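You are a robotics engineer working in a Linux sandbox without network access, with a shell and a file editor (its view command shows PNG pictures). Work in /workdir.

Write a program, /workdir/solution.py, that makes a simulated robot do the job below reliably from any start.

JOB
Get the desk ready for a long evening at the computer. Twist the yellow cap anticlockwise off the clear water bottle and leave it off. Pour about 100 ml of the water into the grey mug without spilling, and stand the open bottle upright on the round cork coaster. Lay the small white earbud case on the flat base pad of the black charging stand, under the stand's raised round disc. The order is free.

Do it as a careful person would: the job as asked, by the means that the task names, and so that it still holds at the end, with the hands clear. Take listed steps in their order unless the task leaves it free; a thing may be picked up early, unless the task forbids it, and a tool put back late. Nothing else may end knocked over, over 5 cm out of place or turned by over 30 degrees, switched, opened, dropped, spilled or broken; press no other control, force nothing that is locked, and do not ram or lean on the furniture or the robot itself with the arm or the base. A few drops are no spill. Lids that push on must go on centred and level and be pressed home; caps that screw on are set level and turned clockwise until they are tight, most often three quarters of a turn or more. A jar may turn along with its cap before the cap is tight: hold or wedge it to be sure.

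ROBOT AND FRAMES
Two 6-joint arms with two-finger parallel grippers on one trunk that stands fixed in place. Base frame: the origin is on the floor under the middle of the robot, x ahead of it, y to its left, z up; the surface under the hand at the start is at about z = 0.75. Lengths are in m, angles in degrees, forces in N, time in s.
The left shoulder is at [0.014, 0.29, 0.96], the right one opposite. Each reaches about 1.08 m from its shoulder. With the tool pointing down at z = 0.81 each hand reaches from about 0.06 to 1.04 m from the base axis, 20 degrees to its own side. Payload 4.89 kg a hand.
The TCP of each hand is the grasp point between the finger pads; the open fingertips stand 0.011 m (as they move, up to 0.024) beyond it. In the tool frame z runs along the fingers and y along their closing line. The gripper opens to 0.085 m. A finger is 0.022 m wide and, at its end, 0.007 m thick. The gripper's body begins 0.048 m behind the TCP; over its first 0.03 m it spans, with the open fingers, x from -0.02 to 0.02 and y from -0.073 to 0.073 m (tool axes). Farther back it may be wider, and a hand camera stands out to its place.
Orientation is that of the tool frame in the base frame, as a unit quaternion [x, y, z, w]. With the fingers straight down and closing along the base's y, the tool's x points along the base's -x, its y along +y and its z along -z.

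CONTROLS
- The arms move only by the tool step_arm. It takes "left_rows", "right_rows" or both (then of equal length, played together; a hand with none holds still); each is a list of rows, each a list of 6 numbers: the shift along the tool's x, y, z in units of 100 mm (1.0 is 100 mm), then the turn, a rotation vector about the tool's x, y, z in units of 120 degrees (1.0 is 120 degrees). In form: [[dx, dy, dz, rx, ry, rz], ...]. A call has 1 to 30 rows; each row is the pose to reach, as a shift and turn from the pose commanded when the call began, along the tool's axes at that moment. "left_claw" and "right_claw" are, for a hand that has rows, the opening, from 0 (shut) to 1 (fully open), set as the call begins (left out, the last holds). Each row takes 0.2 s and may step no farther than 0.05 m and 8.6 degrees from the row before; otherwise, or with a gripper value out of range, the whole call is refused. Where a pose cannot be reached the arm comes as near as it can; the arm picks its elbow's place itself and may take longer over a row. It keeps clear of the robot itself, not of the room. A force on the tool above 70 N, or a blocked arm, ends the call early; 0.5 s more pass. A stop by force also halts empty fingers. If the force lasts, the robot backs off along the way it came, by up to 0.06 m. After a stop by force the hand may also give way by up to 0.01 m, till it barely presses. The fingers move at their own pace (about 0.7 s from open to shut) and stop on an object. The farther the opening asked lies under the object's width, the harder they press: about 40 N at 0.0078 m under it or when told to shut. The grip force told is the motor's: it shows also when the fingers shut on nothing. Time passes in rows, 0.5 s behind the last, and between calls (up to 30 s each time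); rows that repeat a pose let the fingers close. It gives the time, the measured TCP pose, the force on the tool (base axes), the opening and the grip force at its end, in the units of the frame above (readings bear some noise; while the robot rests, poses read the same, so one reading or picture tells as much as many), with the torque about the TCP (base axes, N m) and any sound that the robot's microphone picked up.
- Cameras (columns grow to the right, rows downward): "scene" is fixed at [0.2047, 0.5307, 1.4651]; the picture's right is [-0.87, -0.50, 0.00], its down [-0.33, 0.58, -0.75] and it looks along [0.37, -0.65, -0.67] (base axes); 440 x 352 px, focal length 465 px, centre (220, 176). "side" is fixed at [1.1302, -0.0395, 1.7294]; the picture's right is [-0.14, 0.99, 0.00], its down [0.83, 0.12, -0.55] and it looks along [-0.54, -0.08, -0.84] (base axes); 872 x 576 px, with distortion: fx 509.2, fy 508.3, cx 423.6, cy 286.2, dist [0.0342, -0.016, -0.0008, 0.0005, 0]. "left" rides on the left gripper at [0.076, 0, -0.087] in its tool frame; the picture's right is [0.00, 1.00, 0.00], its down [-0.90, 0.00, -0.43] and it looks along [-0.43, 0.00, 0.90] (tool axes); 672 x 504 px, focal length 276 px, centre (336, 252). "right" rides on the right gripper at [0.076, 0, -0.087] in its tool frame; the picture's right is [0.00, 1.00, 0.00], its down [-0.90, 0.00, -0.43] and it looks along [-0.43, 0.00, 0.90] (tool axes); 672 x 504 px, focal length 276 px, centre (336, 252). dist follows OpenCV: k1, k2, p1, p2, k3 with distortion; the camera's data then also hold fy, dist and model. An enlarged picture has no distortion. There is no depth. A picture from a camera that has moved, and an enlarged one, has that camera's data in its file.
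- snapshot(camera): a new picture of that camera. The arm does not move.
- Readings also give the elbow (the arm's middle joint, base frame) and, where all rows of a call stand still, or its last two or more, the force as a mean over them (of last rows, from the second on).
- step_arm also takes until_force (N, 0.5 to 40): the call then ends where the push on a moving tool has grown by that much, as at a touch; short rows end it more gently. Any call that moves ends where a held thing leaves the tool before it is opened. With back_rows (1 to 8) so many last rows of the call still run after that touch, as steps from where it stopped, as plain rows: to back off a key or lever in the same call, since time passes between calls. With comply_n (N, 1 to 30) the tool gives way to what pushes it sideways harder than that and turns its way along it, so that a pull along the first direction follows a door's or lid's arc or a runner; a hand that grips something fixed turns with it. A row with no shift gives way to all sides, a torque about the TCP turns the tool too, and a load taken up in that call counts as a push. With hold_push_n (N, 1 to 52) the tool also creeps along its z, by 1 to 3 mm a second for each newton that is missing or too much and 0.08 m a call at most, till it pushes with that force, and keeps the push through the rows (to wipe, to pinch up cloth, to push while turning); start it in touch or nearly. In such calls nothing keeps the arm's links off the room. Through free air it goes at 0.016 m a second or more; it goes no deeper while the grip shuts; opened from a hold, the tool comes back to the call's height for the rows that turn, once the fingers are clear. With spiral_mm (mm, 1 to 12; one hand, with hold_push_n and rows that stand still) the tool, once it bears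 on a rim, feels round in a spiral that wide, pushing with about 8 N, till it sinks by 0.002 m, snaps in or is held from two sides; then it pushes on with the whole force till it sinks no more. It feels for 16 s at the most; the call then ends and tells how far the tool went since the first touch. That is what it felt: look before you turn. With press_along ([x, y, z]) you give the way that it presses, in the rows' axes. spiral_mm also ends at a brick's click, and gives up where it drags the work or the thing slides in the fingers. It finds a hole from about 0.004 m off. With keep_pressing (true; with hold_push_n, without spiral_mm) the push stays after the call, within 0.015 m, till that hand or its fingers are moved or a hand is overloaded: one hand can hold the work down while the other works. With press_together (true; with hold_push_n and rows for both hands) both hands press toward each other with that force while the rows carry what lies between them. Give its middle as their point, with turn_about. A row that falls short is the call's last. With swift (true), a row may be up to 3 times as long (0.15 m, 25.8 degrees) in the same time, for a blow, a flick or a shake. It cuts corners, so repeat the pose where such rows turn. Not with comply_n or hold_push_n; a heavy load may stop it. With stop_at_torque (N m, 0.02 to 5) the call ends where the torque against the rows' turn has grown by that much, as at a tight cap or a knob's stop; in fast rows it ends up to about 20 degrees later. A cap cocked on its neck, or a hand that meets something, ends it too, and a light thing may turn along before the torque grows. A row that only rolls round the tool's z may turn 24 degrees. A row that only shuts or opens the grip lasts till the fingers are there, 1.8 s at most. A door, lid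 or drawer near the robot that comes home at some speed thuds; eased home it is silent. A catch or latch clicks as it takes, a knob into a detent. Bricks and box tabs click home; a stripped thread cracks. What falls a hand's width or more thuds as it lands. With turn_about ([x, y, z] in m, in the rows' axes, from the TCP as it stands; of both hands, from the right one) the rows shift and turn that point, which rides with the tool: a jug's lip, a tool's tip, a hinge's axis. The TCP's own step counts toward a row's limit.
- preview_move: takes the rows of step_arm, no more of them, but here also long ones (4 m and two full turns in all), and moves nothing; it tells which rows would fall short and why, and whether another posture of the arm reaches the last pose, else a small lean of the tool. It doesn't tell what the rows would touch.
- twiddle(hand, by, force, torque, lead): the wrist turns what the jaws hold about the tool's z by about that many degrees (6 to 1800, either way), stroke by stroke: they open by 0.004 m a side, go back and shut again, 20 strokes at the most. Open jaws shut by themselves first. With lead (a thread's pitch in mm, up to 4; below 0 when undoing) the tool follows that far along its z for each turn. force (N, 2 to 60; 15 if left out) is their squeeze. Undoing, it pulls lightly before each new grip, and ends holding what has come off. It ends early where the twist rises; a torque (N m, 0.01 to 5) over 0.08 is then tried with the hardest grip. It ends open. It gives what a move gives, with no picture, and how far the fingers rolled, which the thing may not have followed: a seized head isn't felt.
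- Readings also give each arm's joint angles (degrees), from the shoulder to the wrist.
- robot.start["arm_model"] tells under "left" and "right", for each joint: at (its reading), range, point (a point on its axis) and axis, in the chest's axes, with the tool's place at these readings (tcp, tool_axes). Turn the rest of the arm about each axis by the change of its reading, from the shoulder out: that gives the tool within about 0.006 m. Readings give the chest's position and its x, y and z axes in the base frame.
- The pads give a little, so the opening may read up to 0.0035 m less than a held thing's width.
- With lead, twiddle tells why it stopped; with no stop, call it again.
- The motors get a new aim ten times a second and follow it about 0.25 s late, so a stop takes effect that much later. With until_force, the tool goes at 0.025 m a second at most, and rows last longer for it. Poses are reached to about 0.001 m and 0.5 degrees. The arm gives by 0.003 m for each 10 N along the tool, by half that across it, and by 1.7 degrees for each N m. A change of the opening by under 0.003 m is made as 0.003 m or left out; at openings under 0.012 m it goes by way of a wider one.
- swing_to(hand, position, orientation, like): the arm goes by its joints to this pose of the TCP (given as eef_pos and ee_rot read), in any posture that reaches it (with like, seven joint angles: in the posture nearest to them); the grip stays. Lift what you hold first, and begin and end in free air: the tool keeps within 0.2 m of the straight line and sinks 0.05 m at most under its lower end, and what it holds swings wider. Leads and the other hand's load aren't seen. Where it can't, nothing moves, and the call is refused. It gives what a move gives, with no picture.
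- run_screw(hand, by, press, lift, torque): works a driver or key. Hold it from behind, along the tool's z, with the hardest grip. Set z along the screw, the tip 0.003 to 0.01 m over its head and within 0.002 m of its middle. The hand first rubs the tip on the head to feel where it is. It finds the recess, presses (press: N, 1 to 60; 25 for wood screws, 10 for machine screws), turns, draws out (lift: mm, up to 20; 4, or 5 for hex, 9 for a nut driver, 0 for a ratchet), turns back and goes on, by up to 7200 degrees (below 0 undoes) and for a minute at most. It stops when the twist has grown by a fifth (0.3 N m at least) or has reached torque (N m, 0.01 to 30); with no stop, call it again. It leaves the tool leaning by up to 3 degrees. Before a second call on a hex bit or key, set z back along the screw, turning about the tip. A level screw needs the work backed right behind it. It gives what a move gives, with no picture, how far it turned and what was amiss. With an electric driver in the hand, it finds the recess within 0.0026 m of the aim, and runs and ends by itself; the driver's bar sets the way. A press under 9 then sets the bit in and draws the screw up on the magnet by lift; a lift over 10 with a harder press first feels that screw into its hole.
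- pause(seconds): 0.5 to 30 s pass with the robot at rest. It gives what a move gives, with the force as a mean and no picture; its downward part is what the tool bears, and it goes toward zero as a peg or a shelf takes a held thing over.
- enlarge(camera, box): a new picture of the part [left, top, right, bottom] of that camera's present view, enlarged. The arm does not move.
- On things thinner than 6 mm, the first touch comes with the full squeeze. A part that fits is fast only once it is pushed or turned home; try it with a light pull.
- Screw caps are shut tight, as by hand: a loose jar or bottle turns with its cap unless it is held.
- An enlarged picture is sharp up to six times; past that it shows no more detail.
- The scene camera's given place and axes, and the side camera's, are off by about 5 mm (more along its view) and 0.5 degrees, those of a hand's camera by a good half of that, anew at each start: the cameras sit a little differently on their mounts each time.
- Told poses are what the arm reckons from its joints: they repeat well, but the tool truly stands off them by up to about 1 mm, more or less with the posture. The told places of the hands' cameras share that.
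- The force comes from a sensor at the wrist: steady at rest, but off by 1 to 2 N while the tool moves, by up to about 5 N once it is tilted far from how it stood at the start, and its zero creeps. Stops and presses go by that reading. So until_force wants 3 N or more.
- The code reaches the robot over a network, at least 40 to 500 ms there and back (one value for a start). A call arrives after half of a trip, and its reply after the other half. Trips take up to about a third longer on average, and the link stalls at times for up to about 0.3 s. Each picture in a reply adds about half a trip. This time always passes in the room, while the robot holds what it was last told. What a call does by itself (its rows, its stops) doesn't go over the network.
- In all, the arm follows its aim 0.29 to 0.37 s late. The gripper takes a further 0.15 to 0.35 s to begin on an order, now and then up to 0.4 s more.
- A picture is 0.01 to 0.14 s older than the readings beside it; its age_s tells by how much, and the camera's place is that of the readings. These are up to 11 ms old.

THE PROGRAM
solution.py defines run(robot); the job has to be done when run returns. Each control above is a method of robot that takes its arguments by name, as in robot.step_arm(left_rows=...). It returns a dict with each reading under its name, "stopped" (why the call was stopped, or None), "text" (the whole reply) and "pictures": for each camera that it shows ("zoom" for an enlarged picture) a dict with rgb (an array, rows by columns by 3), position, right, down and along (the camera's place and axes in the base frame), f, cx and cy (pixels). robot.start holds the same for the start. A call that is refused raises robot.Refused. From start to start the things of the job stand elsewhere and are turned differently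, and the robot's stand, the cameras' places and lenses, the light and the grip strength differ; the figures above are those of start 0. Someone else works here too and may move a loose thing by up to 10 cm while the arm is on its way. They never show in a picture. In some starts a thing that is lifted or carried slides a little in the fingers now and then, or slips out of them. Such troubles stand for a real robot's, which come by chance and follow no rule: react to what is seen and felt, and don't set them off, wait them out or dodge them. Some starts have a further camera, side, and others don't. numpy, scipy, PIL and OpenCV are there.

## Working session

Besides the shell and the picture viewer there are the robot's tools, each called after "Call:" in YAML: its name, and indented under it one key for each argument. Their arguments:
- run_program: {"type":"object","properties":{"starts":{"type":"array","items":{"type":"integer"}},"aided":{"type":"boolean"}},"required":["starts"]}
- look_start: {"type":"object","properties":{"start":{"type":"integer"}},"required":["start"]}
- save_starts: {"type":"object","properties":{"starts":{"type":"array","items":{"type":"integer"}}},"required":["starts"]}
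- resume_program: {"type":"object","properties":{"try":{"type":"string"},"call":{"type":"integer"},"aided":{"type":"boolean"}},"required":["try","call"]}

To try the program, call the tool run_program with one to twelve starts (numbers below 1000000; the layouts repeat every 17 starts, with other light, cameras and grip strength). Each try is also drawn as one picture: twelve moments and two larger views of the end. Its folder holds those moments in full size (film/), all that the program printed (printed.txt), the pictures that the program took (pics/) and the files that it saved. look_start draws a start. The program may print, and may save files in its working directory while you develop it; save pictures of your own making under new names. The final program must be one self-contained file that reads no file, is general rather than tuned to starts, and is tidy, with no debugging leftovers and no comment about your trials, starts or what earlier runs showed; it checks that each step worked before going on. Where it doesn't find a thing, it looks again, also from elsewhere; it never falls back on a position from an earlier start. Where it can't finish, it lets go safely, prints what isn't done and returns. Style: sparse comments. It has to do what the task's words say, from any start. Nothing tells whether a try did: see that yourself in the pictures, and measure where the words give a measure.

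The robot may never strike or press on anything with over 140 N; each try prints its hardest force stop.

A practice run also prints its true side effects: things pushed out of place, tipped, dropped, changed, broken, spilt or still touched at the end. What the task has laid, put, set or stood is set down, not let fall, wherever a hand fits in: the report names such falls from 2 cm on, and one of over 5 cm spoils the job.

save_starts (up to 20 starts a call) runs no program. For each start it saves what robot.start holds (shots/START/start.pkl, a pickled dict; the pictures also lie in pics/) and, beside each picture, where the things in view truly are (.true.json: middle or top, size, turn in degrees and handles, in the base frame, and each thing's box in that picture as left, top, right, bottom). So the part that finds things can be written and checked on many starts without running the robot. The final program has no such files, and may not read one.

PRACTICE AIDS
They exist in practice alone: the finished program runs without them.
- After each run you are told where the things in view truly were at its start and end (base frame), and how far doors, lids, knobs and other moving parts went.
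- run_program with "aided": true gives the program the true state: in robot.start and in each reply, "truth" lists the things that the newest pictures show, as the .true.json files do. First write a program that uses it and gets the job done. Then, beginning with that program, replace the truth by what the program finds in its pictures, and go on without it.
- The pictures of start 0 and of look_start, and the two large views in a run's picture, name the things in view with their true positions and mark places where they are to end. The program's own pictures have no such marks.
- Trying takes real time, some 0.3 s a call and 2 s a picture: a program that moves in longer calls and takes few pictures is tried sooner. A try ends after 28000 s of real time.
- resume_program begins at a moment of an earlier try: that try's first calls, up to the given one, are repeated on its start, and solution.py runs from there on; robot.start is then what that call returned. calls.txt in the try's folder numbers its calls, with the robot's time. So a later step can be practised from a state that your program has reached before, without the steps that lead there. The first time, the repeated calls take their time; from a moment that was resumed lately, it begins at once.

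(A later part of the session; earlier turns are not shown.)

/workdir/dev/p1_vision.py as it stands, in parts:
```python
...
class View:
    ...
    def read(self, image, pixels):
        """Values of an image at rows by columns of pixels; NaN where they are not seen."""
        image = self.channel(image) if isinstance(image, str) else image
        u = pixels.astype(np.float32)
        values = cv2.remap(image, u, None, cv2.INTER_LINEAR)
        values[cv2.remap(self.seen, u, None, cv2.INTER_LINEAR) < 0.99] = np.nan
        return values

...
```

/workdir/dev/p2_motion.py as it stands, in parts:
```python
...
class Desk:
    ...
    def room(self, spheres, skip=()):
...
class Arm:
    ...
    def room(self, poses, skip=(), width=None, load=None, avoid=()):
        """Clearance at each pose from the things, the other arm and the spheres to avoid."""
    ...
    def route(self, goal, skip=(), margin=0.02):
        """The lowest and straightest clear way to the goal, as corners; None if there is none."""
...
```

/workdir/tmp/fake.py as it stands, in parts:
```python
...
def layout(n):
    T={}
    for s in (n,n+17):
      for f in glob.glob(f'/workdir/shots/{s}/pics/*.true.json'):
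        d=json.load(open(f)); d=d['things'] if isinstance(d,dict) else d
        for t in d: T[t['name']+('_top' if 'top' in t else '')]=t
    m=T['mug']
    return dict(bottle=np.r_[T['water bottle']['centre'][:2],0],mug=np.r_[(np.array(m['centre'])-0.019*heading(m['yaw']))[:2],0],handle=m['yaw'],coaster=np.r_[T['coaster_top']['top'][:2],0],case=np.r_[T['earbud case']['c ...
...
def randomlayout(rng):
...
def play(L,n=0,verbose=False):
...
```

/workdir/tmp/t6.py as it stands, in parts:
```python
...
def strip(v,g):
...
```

View /workdir/tmp/a.png

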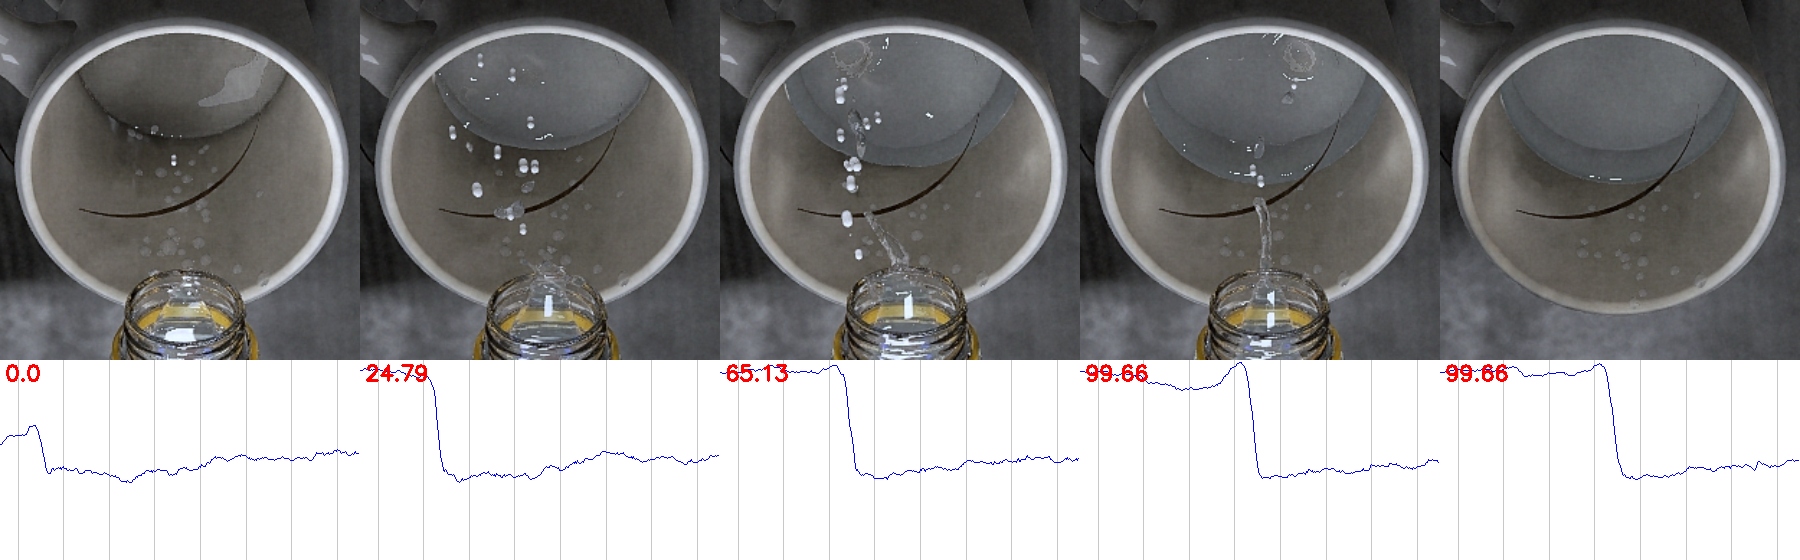

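```bash
cd /workdir; cat > tmp/why.py <<'E'
import sys; sys.argv=[sys.argv[0]]+sys.argv[1:]
exec(open('/workdir/tmp/fake.py').read().split("if __name__")[0])
np.set_printoptions(precision=3,suppress=True,linewidth=200)
old=Arm.travel
def travel(s,goal,skip=(),margin=0.02,step=0.035):
    if s.route(goal,skip,margin) is None:
        print('  FAIL',s.side,s.pose,'->',goal,'other',s.other.pose)
        for nm,p in (('start',s.pose),('goal',goal)):
            base=s.room([p],skip)[0]
            print('    ',nm,round(base,4),{k:round(float(s.room([p],skip+(k,))[0]),3) for k in ('top','stand','clutter','arm','mug','bottle','case','cap') if s.room([p],skip+(k,))[0]>base})
    old(s,goal,skip,margin,step)
Arm.travel=travel
for a in sys.argv[1:]:
    L=randomlayout(np.random.default_rng(int(a[1:]))) if a[0]=='r' else layout(int(a))
    print(a,play(L,int(a.strip('r'))%17)[1])
E
python3 tmp/why.py 1 4 9 11 8 12
```

```text
  FAIL right [  0.657  -0.5     0.795  -7.595  50.    180.   ] -> [  0.906  -0.092   0.804  11.     50.    180.   ] other [   0.33    0.42    1.25 -180.     90.      0.  ]
     start 0.0175 {'top': 0.056}
     goal -0.0218 {'bottle': 0.014}
1 BAD sim 64s cpu 1s regrasp 1 carry {'case': 0.05} ['Not done: no clear way for the right hand']
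  FAIL right [  0.617  -0.221   0.795  19.654  50.    180.   ] -> [  0.856  -0.092   0.804  11.     50.    180.   ] other [   0.33    0.42    1.25 -180.     90.      0.  ]
     start 0.0175 {'top': 0.043}
     goal 0.0088 {'bottle': 0.014}
4 BAD sim 63s cpu 1s regrasp 1 carry {'case': 0.05} ['Not done: no clear way for the right hand']
  FAIL right [  0.534  -0.288   0.795  61.     50.    180.   ] -> [  0.856  -0.092   0.804  11.     50.    180.   ] other [   0.33    0.42    1.25 -180.     90.      0.  ]
     start 0.0175 {'top': 0.055}
     goal 0.0025 {'bottle': 0.014}
9 BAD sim 38s cpu 1s regrasp 0 carry {'case': 0.05} ['Not done: no clear way for the right hand']
  FAIL right [  0.639  -0.163   0.795  64.146  50.    180.   ] -> [  0.856   0.008   0.804  11.     50.    180.   ] other [   0.33    0.42    1.25 -180.     90.      0.  ]
     start 0.0175 {'top': 0.039}
     goal 0.0038 {'bottle': 0.014}
11 BAD sim 62s cpu 1s regrasp 1 carry {'case': 0.05} ['Not done: no clear way for the right hand']
  FAIL right [  0.683   0.13    0.939 134.123  85.    180.   ] -> [  0.45  -0.42   1.2    0.    90.   180.  ] other [  0.652  -0.123   0.897 -50.      0.      0.   ]
     start 0.0357 {'arm': 0.095}
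     goal 0.095 {}
8 BAD sim 187s cpu 1s regrasp 0 carry {'case': 0.09, 'cap': 0.25, 'bottle': 0.15} ['Not done: no clear way for the right hand']
  FAIL right [  0.558   0.219   1.007  79.605  90.    180.   ] -> [  0.45  -0.42   1.2    0.    90.   180.  ] other [  0.578  -0.31    0.897 -50.      0.     -0.   ]
     start 0.033 {'arm': 0.095}
     goal 0.095 {}
12 BAD sim 195s cpu 1s regrasp 0 carry {'case': 0.09, 'cap': 0.25, 'bottle': 0.15} ['Not done: no clear way for the right hand']
```

```bash
cd /workdir; wc -l dev/*.py; cat dev/p0_base.py dev/p1_vision.py
```

```text
    8 dev/build.py
  143 dev/core0.py
    6 dev/dbg.py
   20 dev/e1.py
   33 dev/e2.py
   35 dev/e3.py
   35 dev/e4.py
   28 dev/e5.py
   24 dev/e6.py
   92 dev/p0_base.py
  375 dev/p1_vision.py
  263 dev/p2_motion.py
  488 dev/p3_job.py
 1550 total
"""Open the water bottle, pour 100 ml into the mug, stand the bottle on the coaster
and lay the earbud case on the charging stand.

The left hand holds the bottle. The right hand does the rest, and its camera does the looking.
"""
import math
from contextlib import suppress

import cv2
import numpy as np
from scipy.optimize import least_squares
from scipy.spatial.distance import cdist
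from scipy.spatial.transform import Rotation

DESK = 0.75
UP = np.array([0.0, 0.0, 1.0])

# Sizes of the things; heights count from their feet.
BOTTLE_R, BOTTLE_H, NECK_R, RING_H = 0.032, 0.213, 0.012, 0.2005
CAP_R, CAP_H, CAP_TOP = 0.016, 0.013, 0.216
MUG_R, MUG_H, MUG_FLOOR, MUG_BORE = 0.039, 0.095, 0.006, (0.0335, 0.0355)
COASTER_R, COASTER_H = 0.05, 0.006
CASE_L, CASE_W, CASE_H = 0.058, 0.044, 0.026
PAD_H = 0.017
# The stand's frame: origin in the middle of the pad, x towards the stem.
PUCK, PUCK_R = np.array([0.013, -0.0415, 0.0826]), 0.014
DISC, DISC_R = np.array([0.004, 0.029, 0.1133]), 0.030


class Stuck(Exception):
    pass


# ---------------------------------------------------------------- geometry

def unit(v):
    return np.asarray(v, float) / np.linalg.norm(v)


def heading(deg):
    a = np.radians(deg)
    return np.stack([np.cos(a), np.sin(a), 0 * a], -1)


def bearing(v):
    return math.degrees(math.atan2(v[1], v[0]))


def wrap(deg, period=360):
    return (deg + period / 2) % period - period / 2


def spin(deg):
    return np.column_stack([heading(deg), heading(deg + 90), UP])


def at(xy, height=0.0):
    return np.array([xy[0], xy[1], DESK + height])


def apart(a, b):
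    return math.hypot(a[0] - b[0], a[1] - b[1])


def aim(yaw, dip, roll=0.0):
    """Tool axes with the fingers along yaw, dip degrees below level; at roll 0 the camera is on top."""
    z = heading(yaw) * math.cos(math.radians(dip)) - UP * math.sin(math.radians(dip))
    y = heading(yaw - 90)
    return np.column_stack([np.cross(y, z), y, z]) @ spin(roll)


def down(yaw):
    return aim(yaw, 90, 180)


def rounded(length, width, corner, n):
    """Points and outward normals round a rectangle with round corners."""
    a = np.linspace(0, 90, 8)
    signs = ((1, 1), (-1, 1), (-1, -1), (1, -1))
    line = np.vstack([heading(a + 90 * k) * corner + [sx * (length / 2 - corner), sy * (width / 2 - corner), 0]
                      for k, (sx, sy) in enumerate(signs)])
    normal = np.vstack([heading(a + 90 * k) for k in range(4)])
    line, normal = np.vstack([line, line[:1]]), np.vstack([normal, normal[:1]])
    s = np.r_[0, np.cumsum(np.linalg.norm(np.diff(line, axis=0), axis=1) + 1e-9)]
    t = np.linspace(0, s[-1], n, endpoint=False)
    return tuple(np.column_stack([np.interp(t, s, c) for c in part.T]) for part in (line, normal))


def circle(radius, n):
    normal = heading(np.arange(n) * 360 / n)
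    return normal * radius, normal


# ---------------------------------------------------------------- pictures

EYE = np.array([0.076, 0.0, -0.087])
EYE_AXES = np.array([[0, 1, 0], [-0.9017, 0, -0.4323], [-0.4323, 0, 0.9017]]).T
FRAME, FOCAL = (672, 504), 275.8
# The hand's own fingers and body in its camera's picture.
OWN_HAND = np.array([[0, 385], [140, 350], [195, 288], [255, 288], [245, 370], [245, 430], [427, 430],
                     [427, 370], [417, 288], [477, 288], [532, 350], [672, 385], [672, 504], [0, 504]])


class View:
    def __init__(self, picture, mount=np.zeros(6), tint=np.ones(3)):
        axes = np.column_stack([picture[k] for k in ('right', 'down', 'along')])
        self.eye = picture['position'] + axes @ mount[:3]
        self.axes = axes @ Rotation.from_rotvec(mount[3:]).as_matrix()
        self.f = picture['f']
        self.centre = np.array([picture['cx'], picture['cy']]) - 0.5
        self.rgb = picture['rgb'].astype(np.float32) / tint.astype(np.float32)
        self.seen = np.ones(self.rgb.shape[:2], np.float32)
        hand = (OWN_HAND - np.array(FRAME) / 2) * self.f / FOCAL + self.centre
        cv2.fillPoly(self.seen, [hand.astype(np.int32)], 0)
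        self.channels = {}

    def pixel(self, points):
        c = (np.asarray(points) - self.eye) @ self.axes
        return c[..., :2] / np.maximum(c[..., 2:], 1e-3) * self.f + self.centre

    def ray(self, pixels):
        u = (np.asarray(pixels) - self.centre) / self.f
        return np.concatenate([u, np.ones_like(u[..., :1])], -1) @ self.axes.T

    def channel(self, name):
        if name not in self.channels:
            r, g, b = cv2.split(cv2.GaussianBlur(self.rgb, (0, 0), 0.7) + 8)
            top, low = np.maximum(np.maximum(r, g), b), np.minimum(np.minimum(r, g), b)
            hue = (g - b) / np.maximum(r - b, 4)
            self.channels[name] = {
                'light': lambda: np.log((r + g + b) / 3),
                'white': lambda: np.clip(2 * low - top, 0, 255) / 128,
                'yellow': lambda: np.clip((np.minimum(r, g) - b) / top * 3 - 0.4, 0, 1) * np.clip(hue * 8 - 4.9, 0, 1),
                'cork': lambda: np.clip((r - b) / 70, 0, 1),
                'blue': lambda: np.log(b / r),
            }[name]().astype(np.float32)
        return self.channels[name]

    def read(self, image, pixels):
        """Values of an image at rows by columns of pixels; NaN where they are not seen."""
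        image = self.channel(image) if isinstance(image, str) else image
        u = pixels.astype(np.float32)
        values = cv2.remap(image, u, None, cv2.INTER_LINEAR)
        values[cv2.remap(self.seen, u, None, cv2.INTER_LINEAR) < 0.99] = np.nan
        return values

    def sample(self, image, points):
        return self.read(image, self.pixel(points))


def grid(x0, x1, y0, y1, step, height=0.0):
    x, y = np.meshgrid(np.arange(x0, x1, step), np.arange(y0, y1, step), indexing='ij')
    return np.stack([x, y, np.full_like(x, DESK + height)], -1)


def desk_tint(pictures):
    """Colour cast of the camera, taking the dark desk top as grey."""
    points = grid(0.5, 0.9, -0.4, 0.3, 0.005)
    views = [View(p) for p in pictures]
    colours = np.vstack([v.sample(v.rgb, points).reshape(-1, 3) for v in views])
    colours = colours[np.isfinite(colours[:, 0]) & (colours.min(1) > 20)]
    return np.median(colours / colours.mean(1, keepdims=True), axis=0)


def calibrate(pictures):
    """How the hand's camera sits on its mount, from features seen in several pictures."""
    sift = cv2.SIFT_create(contrastThreshold=0.012)
    found = []
    for p in pictures:
        grey = (np.sqrt(cv2.cvtColor(p['rgb'], cv2.COLOR_RGB2GRAY) / 255) * 255).astype(np.uint8)
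        points, codes = sift.detectAndCompute(grey, View(p).seen.astype(np.uint8))
        found.append((np.array([k.pt for k in points]) - 0.25, codes))
    pairs = []
    for i in range(len(pictures)):
        for j in range(i):
            if min(len(found[i][0]), len(found[j][0])) < 2:
                continue
            matches = cv2.BFMatcher().knnMatch(found[i][1], found[j][1], k=2)
            good = [(m.queryIdx, m.trainIdx) for m, n in matches if m.distance < 0.8 * n.distance]
            if good:
                a, b = np.array(good).T
                pairs.append((i, j, found[i][0][a], found[j][0][b]))
    bare = [dict(p, rgb=p['rgb'][:1, :1]) for p in pictures]

    def meet(mount):
        views = [View(p, mount) for p in bare]
        gaps, heights = [], []
        for i, j, a, b in pairs:
            ra, rb, base = views[i].ray(a), views[j].ray(b), views[j].eye - views[i].eye
            n = np.cross(ra, rb)
            nn = (n * n).sum(1) + 1e-12
            gaps.append(n @ base / np.sqrt(nn))
            heights.append(views[i].eye[2] + ra[:, 2] * (np.cross(base, rb) * n).sum(1) / nn - DESK)
        return np.concatenate(gaps), np.concatenate(heights)

    mount = np.zeros(6)
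    if not pairs:
        return mount
    spread = np.array([0.003, 0.003, 0.006] + [math.radians(0.3)] * 3)
    for gate, level in ((0.012, None), (0.003, None), (0.002, 0.006), (0.002, 0.003)):
        gaps, heights = meet(mount)
        use = (np.abs(gaps) < gate) & (heights > -0.03) & (heights < 0.25)
        if use.sum() < 40:
            return np.zeros(6)
        flat = np.zeros_like(use)
        if level:
            tries = np.arange(-0.022, 0.022, 0.0005)
            top = max(tries, key=lambda h: (use & (np.abs(heights - h) < 0.0015)).sum())
            flat = use & (np.abs(heights - top) < level)

        def misfit(x):
            gaps, heights = meet(x * spread)
            # The camera's height shows only against the desk top; till then it is held.
            return np.r_[gaps[use] / 0.0008, heights[flat] / 0.002, x, 0 if level else 1000 * EYE_AXES[2] @ x[:3]]

        mount = least_squares(misfit, mount / spread, loss='soft_l1', diff_step=1e-3, x_scale=1.0).x * spread
    return mount


def search(view, channel, outline, height, inside, outside, area, yaws, step, hidden):
    """Places (score, x, y, yaw) where the channel falls across the outline, at all but a few hidden points."""
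    points = grid(*area, step, height)
    flat = view.sample(channel, points)
    rows, cols = flat.shape
    pad = int((np.abs(outline[0]).max() * 1.5 + outside) / step) + 2
    flat = np.pad(flat, pad, constant_values=np.nan)

    def moved(offset):
        i, j = pad + np.round(offset[:2] / step).astype(int)
        return flat[i:i + rows, j:j + cols]

    scores = []
    for yaw in yaws:
        edge, normal = (part @ spin(yaw).T for part in outline)
        steps = np.nan_to_num([moved(p - inside * n) - moved(p + outside * n) for p, n in zip(edge, normal)])
        scores.append(np.sort(steps, axis=0)[hidden:hidden + 6].mean(0))
    best, turn = np.max(scores, axis=0), np.argmax(scores, axis=0)
    places = []
    for _ in range(3):
        i, j = np.unravel_index(best.argmax(), best.shape)
        places.append((best[i, j], *points[i, j, :2], yaws[turn[i, j]]))
        best[np.linalg.norm(points - points[i, j], axis=-1) < 0.03] = -1
    return places


def fit_edges(view, parts, place, reach=0.005, turns=False):
    """Refines a place (x, y, yaw). Each part is (channel, points, outward directions, tangents).

    Returns the place and the share of the points that lie on an edge falling outwards."""
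    points, outward, tangent = (np.vstack([part[k] for part in parts]) for k in (1, 2, 3))
    owner = np.concatenate([[k] * len(part[1]) for k, part in enumerate(parts)])
    scale = view.f / np.linalg.norm(at(place, points[:, 2].mean()) - view.eye)
    x = np.r_[place, 0.0]
    free = np.array([1, 1, turns, 1], bool)

    def pixels(x, shift=0):
        return view.pixel((points + outward * x[3] + shift) @ spin(x[2]).T + at(x))

    for width in (reach, reach / 2, reach / 3):
        here = pixels(x)
        normal = (pixels(x, tangent * 1e-4) - here)[:, ::-1] * [1, -1]
        normal /= np.linalg.norm(normal, axis=1, keepdims=True) + 1e-12
        normal *= np.sign(((pixels(x, outward * 1e-4) - here) * normal).sum(1, keepdims=True))
        offsets = np.linspace(-1, 1, 41) * max(width * scale, 2.5)
        lines = here[:, None] + offsets[None, :, None] * normal[:, None]
        values = np.zeros(lines.shape[:2], np.float32)
        for k, part in enumerate(parts):
            values[owner == k] = view.read(part[0], lines[owner == k])
        fall = np.nan_to_num(values[:, :-4] - values[:, 4:])
        target = lines[np.arange(len(lines)), fall.argmax(1) + 2]
        strong = fall.max(1) > 0.012
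        if strong.sum() < 8:
            return np.asarray(place, float), 0.0

        def misfit(change):
            y = x.copy()
            y[free] += change
            return np.r_[(((pixels(y) - target) * normal).sum(1) / scale)[strong], y[3]] * 1000

        fit = least_squares(misfit, np.zeros(free.sum()), loss='cauchy', f_scale=0.6,
                            x_scale=np.array([0.001, 0.001, 1, 0.001])[free])
        x[free] += fit.x
    close = (np.abs(fit.fun[:-1]) < max(1.0, 700 / scale)).sum() / len(points)
    return x[:3], close if abs(x[3]) < 0.003 else 0.0


def level_part(channel, outline, height):
    return channel, outline[0] + height * UP, outline[1], np.cross(UP, outline[1])


# channel, outline, height, inner and outer margin, least contrast
LOOKS = {
    'bottle': ('yellow', lambda n: circle(CAP_R, n), CAP_TOP - 0.004, 0.006, 0.014, 0.3),
    'cap': ('yellow', lambda n: circle(CAP_R, n), CAP_H - 0.003, 0.006, 0.008, 0.3),
    'neck': ('yellow', lambda n: circle(CAP_R, n), RING_H, 0.001, 0.006, 0.1),
    'mug': ('light', lambda n: circle(MUG_R - 0.0005, n), MUG_H - 0.001, 0.002, 0.005, 0.15),
    'coaster': ('cork', lambda n: circle(COASTER_R, n), COASTER_H - 0.001, 0.006, 0.006, 0.3),
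    'case': ('white', lambda n: rounded(CASE_L - 0.001, CASE_W - 0.001, 0.012, n), CASE_H - 0.003, 0.005, 0.009, 0.4),
    'puck': ('white', lambda n: circle(PUCK_R, n), PAD_H + PUCK[2], 0.009, 0.012, 0.4),
}
WORK_AREA = (0.34, 1.14, -0.7, 0.6)


def spot(view, name, near=None, radius=0.15, raised=0.0):
    """Candidates (score, x, y, yaw) for a thing in one view, the best first."""
    channel, outline, height, inside, outside, least = LOOKS[name]
    area = WORK_AREA if near is None else (near[0] - radius, near[0] + radius, near[1] - radius, near[1] + radius)
    yaws = range(-90, 90, 15) if name == 'case' else (0,)
    places = search(view, channel, outline(16), height + raised, inside, outside, area, yaws,
                    0.002 if near is None else 0.0015, 6 if name == 'coaster' else 2)
    return [p for p in places if p[0] > least]


def candidates(views, name):
    """Places (x, y, yaw, score) where views agree on a thing, the likeliest first."""
    found = np.array([p for view in views for p in spot(view, name)]).reshape(-1, 4)
    places = []
    while len(found):
        close = cdist(found[:, 1:3], found[:, 1:3]) < 0.015
        chosen = close[(close @ found[:, 0]).argmax()]
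        group, found = found[chosen], found[~chosen]
        places.append(np.r_[np.median(group[:, 1:3], axis=0), group[group[:, 0].argmax(), 3], group[:, 0].sum()])
    return places


def measure(view, name, near, radius=0.15, raised=0.0):
    """The exact place (x, y, yaw) of a thing in a close view, or None."""
    if name == 'stand':
        return measure_stand(view, near)
    channel, outline, height = LOOKS[name][:3]
    for _, *place in spot(view, name, near, radius, raised):
        place, share = fit_edges(view, [level_part(channel, outline(64), height + raised)], place, turns=name == 'case')
        middle = [at(place, height + raised) + circle(0.008, 12)[0]]
        if name == 'mug' and np.nan_to_num(view.sample('cork', middle)).mean() > 0.6:
            continue
        if name == 'case' and not case_lies(view, place, raised):
            continue
        if share > (0.4 if name == 'coaster' else 0.55):
            return place
    return None


def case_lies(view, place, raised=0.0):
    """Whether the case's top shows as one even white patch at this place."""
    edge, normal = (part @ spin(place[2]).T for part in rounded(CASE_L, CASE_W, 0.012, 32))
    top = [(edge - 0.007 * normal) * k for k in (1, 0.7, 0.4)]
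    white = np.nan_to_num(view.sample('white', at(place, CASE_H + raised - 0.001) + top))
    desk = np.nanmedian(np.r_[view.sample('white', [at(place) + edge + 0.025 * normal])[0], 0.4])
    return np.percentile(white, 3) > max(0.7 * np.median(white), desk + 0.15)


def stand_parts():
    edge, normal = rounded(0.093, 0.111, 0.02, 140)
    front = normal[:, 0] < -0.45
    edge, normal = edge[front] + [0.0135, 0, 0], normal[front]
    facing = aim(180, -30)
    ring, out = (part @ facing.T for part in circle(PUCK_R, 28))
    stem = np.linspace([0.04, 0, PAD_H + 0.004], [0.04, 0, PAD_H + 0.05], 10)
    side = np.tile([0.0, 1, 0], (10, 1))
    return [level_part('light', (edge, normal), PAD_H - 0.001),
            ('white', ring + PUCK + PAD_H * UP, out, np.cross(facing[:, 2], out)),
            ('light', np.vstack([stem + 0.0042 * side, stem - 0.0042 * side]), np.vstack([-side, side]),
             np.tile(UP, (20, 1)))]


def measure_stand(view, near):
    """The pad's place (x, y, yaw): its white puck gives a first fix, the base's black front the turn."""
    parts = stand_parts()
    _, edge, normal, _ = parts[0]
    stem = np.linspace([0.04, 0, PAD_H + 0.008], [0.04, 0, PAD_H + 0.05], 12)
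    dark = np.vstack([edge - 0.007 * UP, stem])
    light = np.vstack([edge - 0.005 * normal, stem + [0, 0.009, 0]])
    for _, x, y, _ in spot(view, 'puck', near):
        places = [np.r_[(np.array([x, y, 0]) - spin(yaw) @ PUCK)[:2], yaw] for yaw in range(-60, 61, 2)]

        def contrast(place):
            values = view.sample('light', np.array([light, dark]) @ spin(place[2]).T + at(place))
            return np.clip(np.nan_to_num(values[0] - values[1]), -1, 0.7).mean()

        place = max(places, key=contrast)
        if contrast(place) > 0.25:
            place, share = fit_edges(view, parts, place, turns=True)
            if share > 0.55:
                return place
    return None


def handle_bearing(views, mug):
    """Direction of the mug's handle: a pale bar beside the rim in every view. None if unclear."""
    yaws = np.arange(0, 360, 3)
    reach = np.linspace(0.046, 0.068, 8)
    height = np.interp(reach, [0.046, 0.056, 0.068], [0.078, 0.077, 0.067])
    bar = at(mug) + heading(yaws)[:, None] * reach[:, None] + height[:, None] * UP
    side = heading(yaws + 90)[:, None] * 0.013
    scores = []
    for view in views:
        middle, left, right = (view.sample('light', bar + k * side) for k in (0, 1, -1))
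        scores.append(np.clip(np.nan_to_num(middle - np.maximum(left, right)), -0.1, 0.3).mean(1))
    score = np.mean(scores, axis=0)
    best = yaws[score.argmax()]
    rival = score[np.abs(wrap(yaws - best)) > 25].max()
    return float(best) if score.max() > max(rival, 0) + 0.04 else None



MAP_AREA, MAP_STEP = (0.3, 1.15, -0.75, 0.7), 0.004


def on_map(image, x, y):
    i, j = (np.clip(np.round((v - low) / MAP_STEP).astype(int), 0, size - 1)
            for v, low, size in zip((x, y), MAP_AREA[::2], image.shape))
    return image[i, j]


def bareness(view):
    """1 where a picture shows plain dark desk top, 0 elsewhere."""
    light = view.channel('light')
    smooth = cv2.GaussianBlur(light, (0, 0), 1.0)
    edges = cv2.morphologyEx(smooth, cv2.MORPH_GRADIENT, np.ones((3, 3), np.uint8))
    usual = np.nanmedian(view.sample('light', grid(0.5, 0.9, -0.4, 0.3, 0.01)))
    around = cv2.medianBlur(np.clip(light * 40, 0, 255).astype(np.uint8), 61) / 40
    rgb = cv2.GaussianBlur(view.rgb, (0, 0), 1.2)
    colour = np.ptp(rgb, axis=2) / (rgb.max(2) + 20)
    plain = (edges < 0.2) & (colour < 0.12) & (np.abs(smooth - around) < 0.4) & (np.abs(around - usual - 0.15) < 0.65)
    return large_parts(cv2.morphologyEx(plain.astype(np.uint8), cv2.MORPH_OPEN, np.ones((3, 3), np.uint8)), 4000)


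def large_parts(mask, least):
    _, labels, stats, _ = cv2.connectedComponentsWithStats(mask.astype(np.uint8), connectivity=4)
    return ((stats[labels, cv2.CC_STAT_AREA] >= least) & (labels > 0)).astype(np.float32)


def clutter_map(views):
    """Cells of the desk that most views don't show as bare, and the x of the desk's front edge."""
    cells = grid(*MAP_AREA, MAP_STEP, 0.003)
    bare = np.array([view.sample(bareness(view), cells) for view in views])
    taken = (bare > 0.5).sum(0) <= 0.35 * np.isfinite(bare).sum(0)
    front = int(np.argmax(taken.mean(1) < 0.4))
    taken[:front + 2] = False
    return large_parts(taken, 12) > 0, cells[front, 0, 0]


def water_wall(view, mug):
    """Heights on the mug's far inner wall, and its blueness there."""
    heights = np.arange(-0.004, 0.075, 0.00025)
    radii = np.interp(heights, [MUG_FLOOR, MUG_H], MUG_BORE)
    around = heading(bearing(at(mug) - view.eye) + np.linspace(-40, 40, 41))
    wall = at(mug) + around * radii[:, None, None] + heights[:, None, None] * UP
    sight = view.eye - wall
    mouth = wall + sight * ((MUG_H - heights)[:, None] / sight[..., 2])[..., None] - at(mug, MUG_H)
    blue = np.where(np.linalg.norm(mouth, axis=-1) < MUG_BORE[1] - 0.001, view.sample('blue', wall), np.nan)
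    return heights, blue


def water_in(view, mug):
    """Millilitres in the mug, from the line where the bluish water meets the cream wall; None if unclear."""
    heights, blue = water_wall(view, mug)
    rows = np.isfinite(blue).sum(1) > 10
    heights, blue = heights[rows], np.nanmedian(blue[rows], axis=1)
    if len(blue) < 100:
        return None
    band = np.convolve(blue, np.ones(10) / 10, 'valid')
    fall = band[:-12] - band[12:]
    if fall.max() < 0.02:
        return None
    depth = max(heights[fall.argmax() + 10] - MUG_FLOOR, 0)
    return math.pi * np.interp(depth / 2, [0, MUG_H - MUG_FLOOR], MUG_BORE) ** 2 * depth * 1e6
```

```bash
cd /workdir; cat dev/p2_motion.py; cat dev/build.py dev/dbg.py
```

```text
# ---------------------------------------------------------------- keeping clear

class Desk:
    """Where things stand. Bodies are tested against them as rows of spheres (x, y, z, radius)."""
    SIZES = {'bottle': (BOTTLE_R + 0.002, CAP_TOP), 'cap': (CAP_R + 0.002, CAP_H), 'mug': (MUG_R + 0.001, MUG_H),
             'coaster': (COASTER_R, COASTER_H), 'case': (0.034, CASE_H)}

    def __init__(self):
        self.places = {}
        self.handle = None
        self.clutter, self.front, self.layers = None, None, []

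    def set_clutter(self, clutter):
        """Takes things lying about to be no higher than they are wide."""
        self.clutter, self.layers = clutter, []
        for cells, height in ((1, 0.013), (5, 0.026), (9, 0.042)):
            disc = cv2.getStructuringElement(cv2.MORPH_ELLIPSE, (cells, cells))
            wide = cv2.dilate(cv2.morphologyEx(clutter.astype(np.uint8), cv2.MORPH_OPEN, disc), disc) & clutter
            self.layers.append((height, cv2.distanceTransform(1 - wide, cv2.DIST_L2, 5) * MAP_STEP - MAP_STEP / 2))

    def claim(self, name):
        """Takes a known thing's footprint out of the clutter."""
        place = self.places[name]
        u, v, _ = np.moveaxis(np.abs((grid(*MAP_AREA, MAP_STEP) - at(place)) @ spin(place[2])), -1, 0)
        if name == 'case':
            own = (u < CASE_L / 2 + 0.009) & (v < CASE_W / 2 + 0.009)
        else:
            own = np.hypot(u, v) < {'bottle': 0.05, 'coaster': 0.065}.get(name, 0.095)
        self.set_clutter(large_parts(self.clutter & ~own, 12) > 0)

    def posts(self, skip):
        posts = [(*p[:2], *self.SIZES[name]) for name, p in self.places.items() if name not in (*skip, 'stand')]
        if 'stand' in self.places and 'stand' not in skip:
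            stand = self.places['stand']
            posts += [(*(at(stand) + spin(stand[2]) @ [0.013, y, 0])[:2], 0.048, 0.165) for y in (-0.03, 0, 0.03)]
        if 'mug' in self.places and 'mug' not in skip:
            mug = at(self.places['mug'])
            if self.handle is None:
                posts.append((*mug[:2], 0.078, 0.084))
            else:
                posts += [(*(mug + r * heading(self.handle))[:2], 0.013, h) for r, h in ((0.05, 0.085), (0.066, 0.08))]
        return posts

    def room(self, spheres, skip=()):
        x, y, height, radius = (spheres - [0, 0, DESK, 0]).reshape(-1, 4).T
        gaps = [np.hypot(np.maximum(x - 0.16, 0), np.maximum(height - 0.05, 0))]
        if 'top' not in skip:
            gaps.append(height)
        if 'stand' in self.places and 'stand' not in skip:
            gaps.append(self.places['stand'][0] - x)
        for px, py, r, h in self.posts(skip):
            gaps.append(np.hypot(np.maximum(np.hypot(x - px, y - py) - r, 0), np.maximum(height - h, 0)))
        if 'clutter' not in skip:
            for h, distance in self.layers:
                gaps.append(np.hypot(on_map(distance, x, y), np.maximum(height - h, 0)))
        return (np.min(gaps, axis=0) - radius).reshape(spheres.shape[:-1])

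    def free_spots(self, near, keep_off=()):
        """Places on the bare desk top, roomy and near ones first."""
        spots = grid(*WORK_AREA, 0.02).reshape(-1, 3)
        room = self.room(np.c_[spots, np.zeros(len(spots))], ('top',))
        room = np.minimum(room, spots[:, 0] - self.front - 0.02)
        for name, distance in keep_off:
            if name in self.places:
                room = np.minimum(room, np.linalg.norm(spots - at(self.places[name]), axis=1) - distance)
        score = np.minimum(room, 0.07) - 0.12 * np.linalg.norm(spots - at(near), axis=1)
        return [spots[k] for k in np.argsort(-score) if room[k] > 0.035]


def gripper_spheres(width):
    tip = np.interp(width, [0.03, 0.058, 0.085], [0.0235, 0.02, 0.014])
    y = width / 2
    span = min(y + 0.04, 0.075)
    finger = [(x, y + 0.0035, tip - z, 0.004) for x in (-0.007, 0.007) for z in (0.004, 0.012, 0.02, 0.03)]
    finger += [(0, y + 0.012, -0.022, 0.014), (0, span - 0.019, -0.042, 0.019), (0, span - 0.021, -0.065, 0.022),
               (0, 0.02, -0.07, 0.022), (0, 0.03, -0.095, 0.03)]
    body = [(0.083, 0, -0.095, 0.018), (0.055, 0, -0.1, 0.018), (-0.04, 0, -0.098, 0.024),
            (0, 0, -0.12, 0.04), (0, 0, -0.16, 0.04), (0, 0, -0.2, 0.042)]
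    return np.vstack([finger, np.array(finger) * [1, -1, 1, 1], body])


def bottle_spheres(grip_height):
    """The bottle in the left tool's frame."""
    sizes = [(h, 0.032) for h in (0.032, 0.055, 0.08, 0.105, 0.125)] + [(0.155, 0.025), (0.18, 0.018), (0.2, 0.017)]
    foot = [(0.008 - grip_height, y, z, 0.008) for y, z, _ in circle(0.025, 8)[0]]
    return np.array([(h - grip_height, 0, 0, r) for h, r in sizes] + foot)


# ---------------------------------------------------------------- arms
# A pose is (x, y, z, yaw, dip, roll), the angles as aim() takes them.

UPPER, FORE, OFFSET, WRIST, HAND = 0.425, 0.392, 0.134, 0.1, 0.242
SHOULDER = np.array([0.06, -0.42, 0.96])
LIMITS = np.array([[-150, 150], [-80, 105], [14, 155], [-60, 265], [-150, 150], [-176, 176]])
OPEN = 0.085
NO_LOAD = np.zeros((0, 4))


def reach(position, axes, flip):
    """Joint angles and link spheres of the right arm at a tool pose; None where it is out of reach."""
    z = axes[:, 2]
    centre = position - HAND * z - SHOULDER
    radius = math.hypot(*centre[:2])
    if radius <= OFFSET:
        return None
    pan = bearing(centre) - math.degrees(math.asin(OFFSET / radius))
    out, side = heading(pan), heading(pan + 90)
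    bend = flip * math.acos(np.clip(z @ side, -1, 1))
    pitch = math.atan2(-flip * z @ out, -flip * z[2])
    link = out * math.cos(pitch) - UP * math.sin(pitch)
    far, high = (centre - WRIST * link) @ out, (centre - WRIST * link)[2]
    cosine = (far ** 2 + high ** 2 - UPPER ** 2 - FORE ** 2) / (2 * UPPER * FORE)
    if abs(cosine) > 1:
        return None
    elbow = math.acos(cosine)
    lift = math.atan2(far, high) - math.atan2(FORE * math.sin(elbow), UPPER + FORE * cosine)
    roll = math.atan2(axes[:, 1] @ link, -axes[:, 0] @ link)
    joints = np.r_[pan, np.degrees([lift, elbow, lift + elbow - pitch, bend, roll])]
    joints[3] = wrap(joints[3] - 104) + 104
    if (joints < LIMITS[:, 0]).any() or (joints > LIMITS[:, 1]).any():
        return None
    knee, wrist = UPPER * (out * math.sin(lift) + UP * math.cos(lift)), out * far + UP * high
    points = np.vstack([np.linspace(0, knee, 5) + 0.138 * side, np.linspace(knee, wrist, 8),
                        wrist + np.outer([0.07, 0.14], side), centre - np.outer([0.125, 0.05, 0], link),
                        centre - 0.02 * z])
    return joints, np.c_[points + SHOULDER, [0.065] * 6 + [0.05] * 7 + [0.045] * 6]


def line(corners, step=0.025, turn=7.0):
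    """Poses along straight lines through the corners, without the first."""
    poses = []
    for a, b in zip(corners, corners[1:]):
        count = math.ceil(max(np.linalg.norm((b - a)[:3]) / step, np.abs((b - a)[3:]).sum() / turn) - 1e-6)
        poses += [a + (b - a) * (k + 1) / count for k in range(count)]
    return poses or [corners[-1]]


def shifted(pose, shift):
    return pose + np.r_[shift, 0, 0, 0]


class Arm:
    def __init__(self, robot, desk, side):
        self.robot, self.desk, self.side = robot, desk, side
        self.mirror = np.array([1, -1 if side == 'left' else 1, 1])
        self.flip, self.load, self.other = 1, NO_LOAD, None
        self.note(robot.start)
        yaw = wrap(bearing(self.axes[:, 1]) - 90)
        self.pose = np.r_[self.position, (yaw - 180, 90, 0) if side == 'left' else (yaw, 90, 180)]

    def note(self, reply):
        self.position = np.array(reply[self.side + '_eef_pos'])
        self.axes = Rotation.from_quat(reply[self.side + '_ee_rot']).as_matrix()
        self.width = reply[self.side + '_width']
        self.force = np.array(reply[self.side + '_contact_force'])
        self.angles = reply[self.side + '_joint angles']
        return reply

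    def radial(self, point):
        return bearing(np.asarray(point)[:2] - (SHOULDER * self.mirror)[:2])

    def solve(self, pose, flip=None):
        return reach(pose[:3] * self.mirror, aim(*pose[3:]) * np.outer(self.mirror, self.mirror), flip or self.flip)

    def bodies(self, poses, width=None, load=None):
        """The arm's spheres at each pose; None if one is out of reach."""
        hand = np.vstack([gripper_spheres(width or self.width), self.load if load is None else load])
        bodies = []
        for pose in poses:
            solved = self.solve(pose)
            if solved is None:
                return None
            bodies.append(np.vstack([np.c_[hand[:, :3] @ aim(*pose[3:]).T + pose[:3], hand[:, 3]],
                                     solved[1] * np.r_[self.mirror, 1]]))
        return np.array(bodies)

    def room(self, poses, skip=(), width=None, load=None, avoid=()):
        """Clearance at each pose from the things, the other arm and the spheres to avoid."""
        bodies = self.bodies(poses, width, load)
        if bodies is None:
            return np.full(len(poses), -1.0)
        room = self.desk.room(bodies, skip)
        for spheres in (*avoid, None if 'arm' in skip else self.other.bodies([self.other.pose])):
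            if spheres is not None:
                room = np.minimum(room, between(bodies, spheres) - 0.01)
        return room.min(1)

    def route(self, goal, skip=(), margin=0.02):
        """The lowest and straightest clear way to the goal, as corners; None if there is none."""
        start = self.pose
        aside = heading(bearing(goal - start) + 90)
        ways = [(0, [start, goal])]
        for lift in (0, 0.02, 0.04, 0.07, 0.1, 0.14, 0.19, 0.25, 0.32, 0.4):
            a, b = (np.r_[p[:2], max(start[2], goal[2]) + lift, p[3:]] for p in (start, goal))
            for swerve in (0, 0.08, -0.08, 0.16, -0.16):
                ways.append((2 * lift + abs(swerve), [start, a, shifted((a + b) / 2, swerve * aside), b, goal]))
        for _, corners in sorted(ways, key=lambda way: way[0]):
            poses = np.array([start] + line(corners))
            room = self.room(poses, skip)
            need = [room[k] + 0.15 * np.linalg.norm((poses - poses[k])[:, :3], axis=1) for k in (0, -1)]
            if room.min() > -0.5 and room[-1] > 0 and (room > np.minimum(np.minimum(*need), margin) - 0.001).all():
                return corners
        return None

    def travel(self, goal, skip=(), margin=0.02, step=0.035):
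        corners = self.route(goal, skip, margin)
        if corners is None:
            raise Stuck(f'no clear way for the {self.side} hand')
        self.follow(line(corners, step))

    def move(self, goal, step=0.02):
        self.follow(line([self.pose, goal], step))

    def follow(self, poses, **options):
        """Goes through the poses. With until_force, tells whether something was touched."""
        for k in range(0, len(poses), 29):
            part = poses[k:k + 29]
            rows = [np.r_[self.axes.T @ (p[:3] - self.position) * 10,
                          Rotation.from_matrix(self.axes.T @ aim(*p[3:])).as_rotvec(degrees=True) / 120].tolist()
                    for p in part + part[-1:]]
            reply = self.note(self.robot.step_arm(**{self.side + '_rows': rows}, **options))
            misses = [np.linalg.norm(p[:3] - self.position) + 0.05 * np.linalg.norm(aim(*p[3:]) - self.axes)
                      for p in [self.pose] + part]
            if reply['stopped'] or misses[-1] > 0.01:
                self.pose = np.r_[self.position, ([self.pose] + part)[int(np.argmin(misses))][3:]]
                log('stopped', self.side, reply['stopped'], self.pose, part[-1], self.force, self.width)  # dbg
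                if options and 'force' in (reply['stopped'] or ''):
                    return True
                raise Stuck(f"the {self.side} hand stopped: {reply['stopped'] or 'it fell short'}")
            self.pose = part[-1]
        return False

    def feel(self, goal, force=4.0, step=0.002):
        """Moves gently to the goal; true if a touch, felt twice at the same place, ends the move."""
        last = None
        for _ in range(6):
            if not self.follow(line([self.pose, goal], step), until_force=force):
                return False
            if last is not None and np.linalg.norm(self.position - last) < 0.0015:
                break
            last = self.position
        return True

    def grip(self, width):
        self.note(self.robot.step_arm(**{self.side + '_rows': [[0.0] * 6], self.side + '_claw': min(width / OPEN, 1.0)}))
        return self.width

    def rest(self, seconds):
        self.note(self.robot.pause(seconds=seconds))

    def swing(self, goal, flip):
        joints = self.solve(goal, flip)[0].tolist()
        self.note(self.robot.swing_to(hand=self.side, position=goal[:3].tolist(), like=joints[:2] + [0.0] + joints[2:],
                                      orientation=Rotation.from_matrix(aim(*goal[3:])).as_quat().tolist()))
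        self.pose, self.flip = goal, 1 if self.angles[5] > 0 else -1


def between(these, those):
    """For each of these spheres, the gap to the nearest of those."""
    a, b = these.reshape(-1, 4), those.reshape(-1, 4)
    return ((cdist(a[:, :3], b[:, :3]) - b[:, 3]).min(1) - a[:, 3]).reshape(these.shape[:-1])
import sys,re
parts=sys.argv[2:] or ['p3_job']
final=sys.argv[1]=='final'
names=['p0_base']+([] if final else ['dbg'])+['p1_vision','p2_motion']+parts
s=''.join(open(f'/workdir/dev/{n}.py').read() for n in names)
if final: s=''.join(l for l in s.splitlines(True) if not l.rstrip().endswith('# dbg'))
open('/workdir/solution.py','w').write(s)
compile(s,'solution.py','exec'); print(len(s.splitlines()),'lines')


np.set_printoptions(precision=4, suppress=True, linewidth=200)
LOG = open('log.txt', 'a')
def log(*a):
    print(*[round(x, 4) if isinstance(x, float) else x for x in a], file=LOG, flush=True)
```

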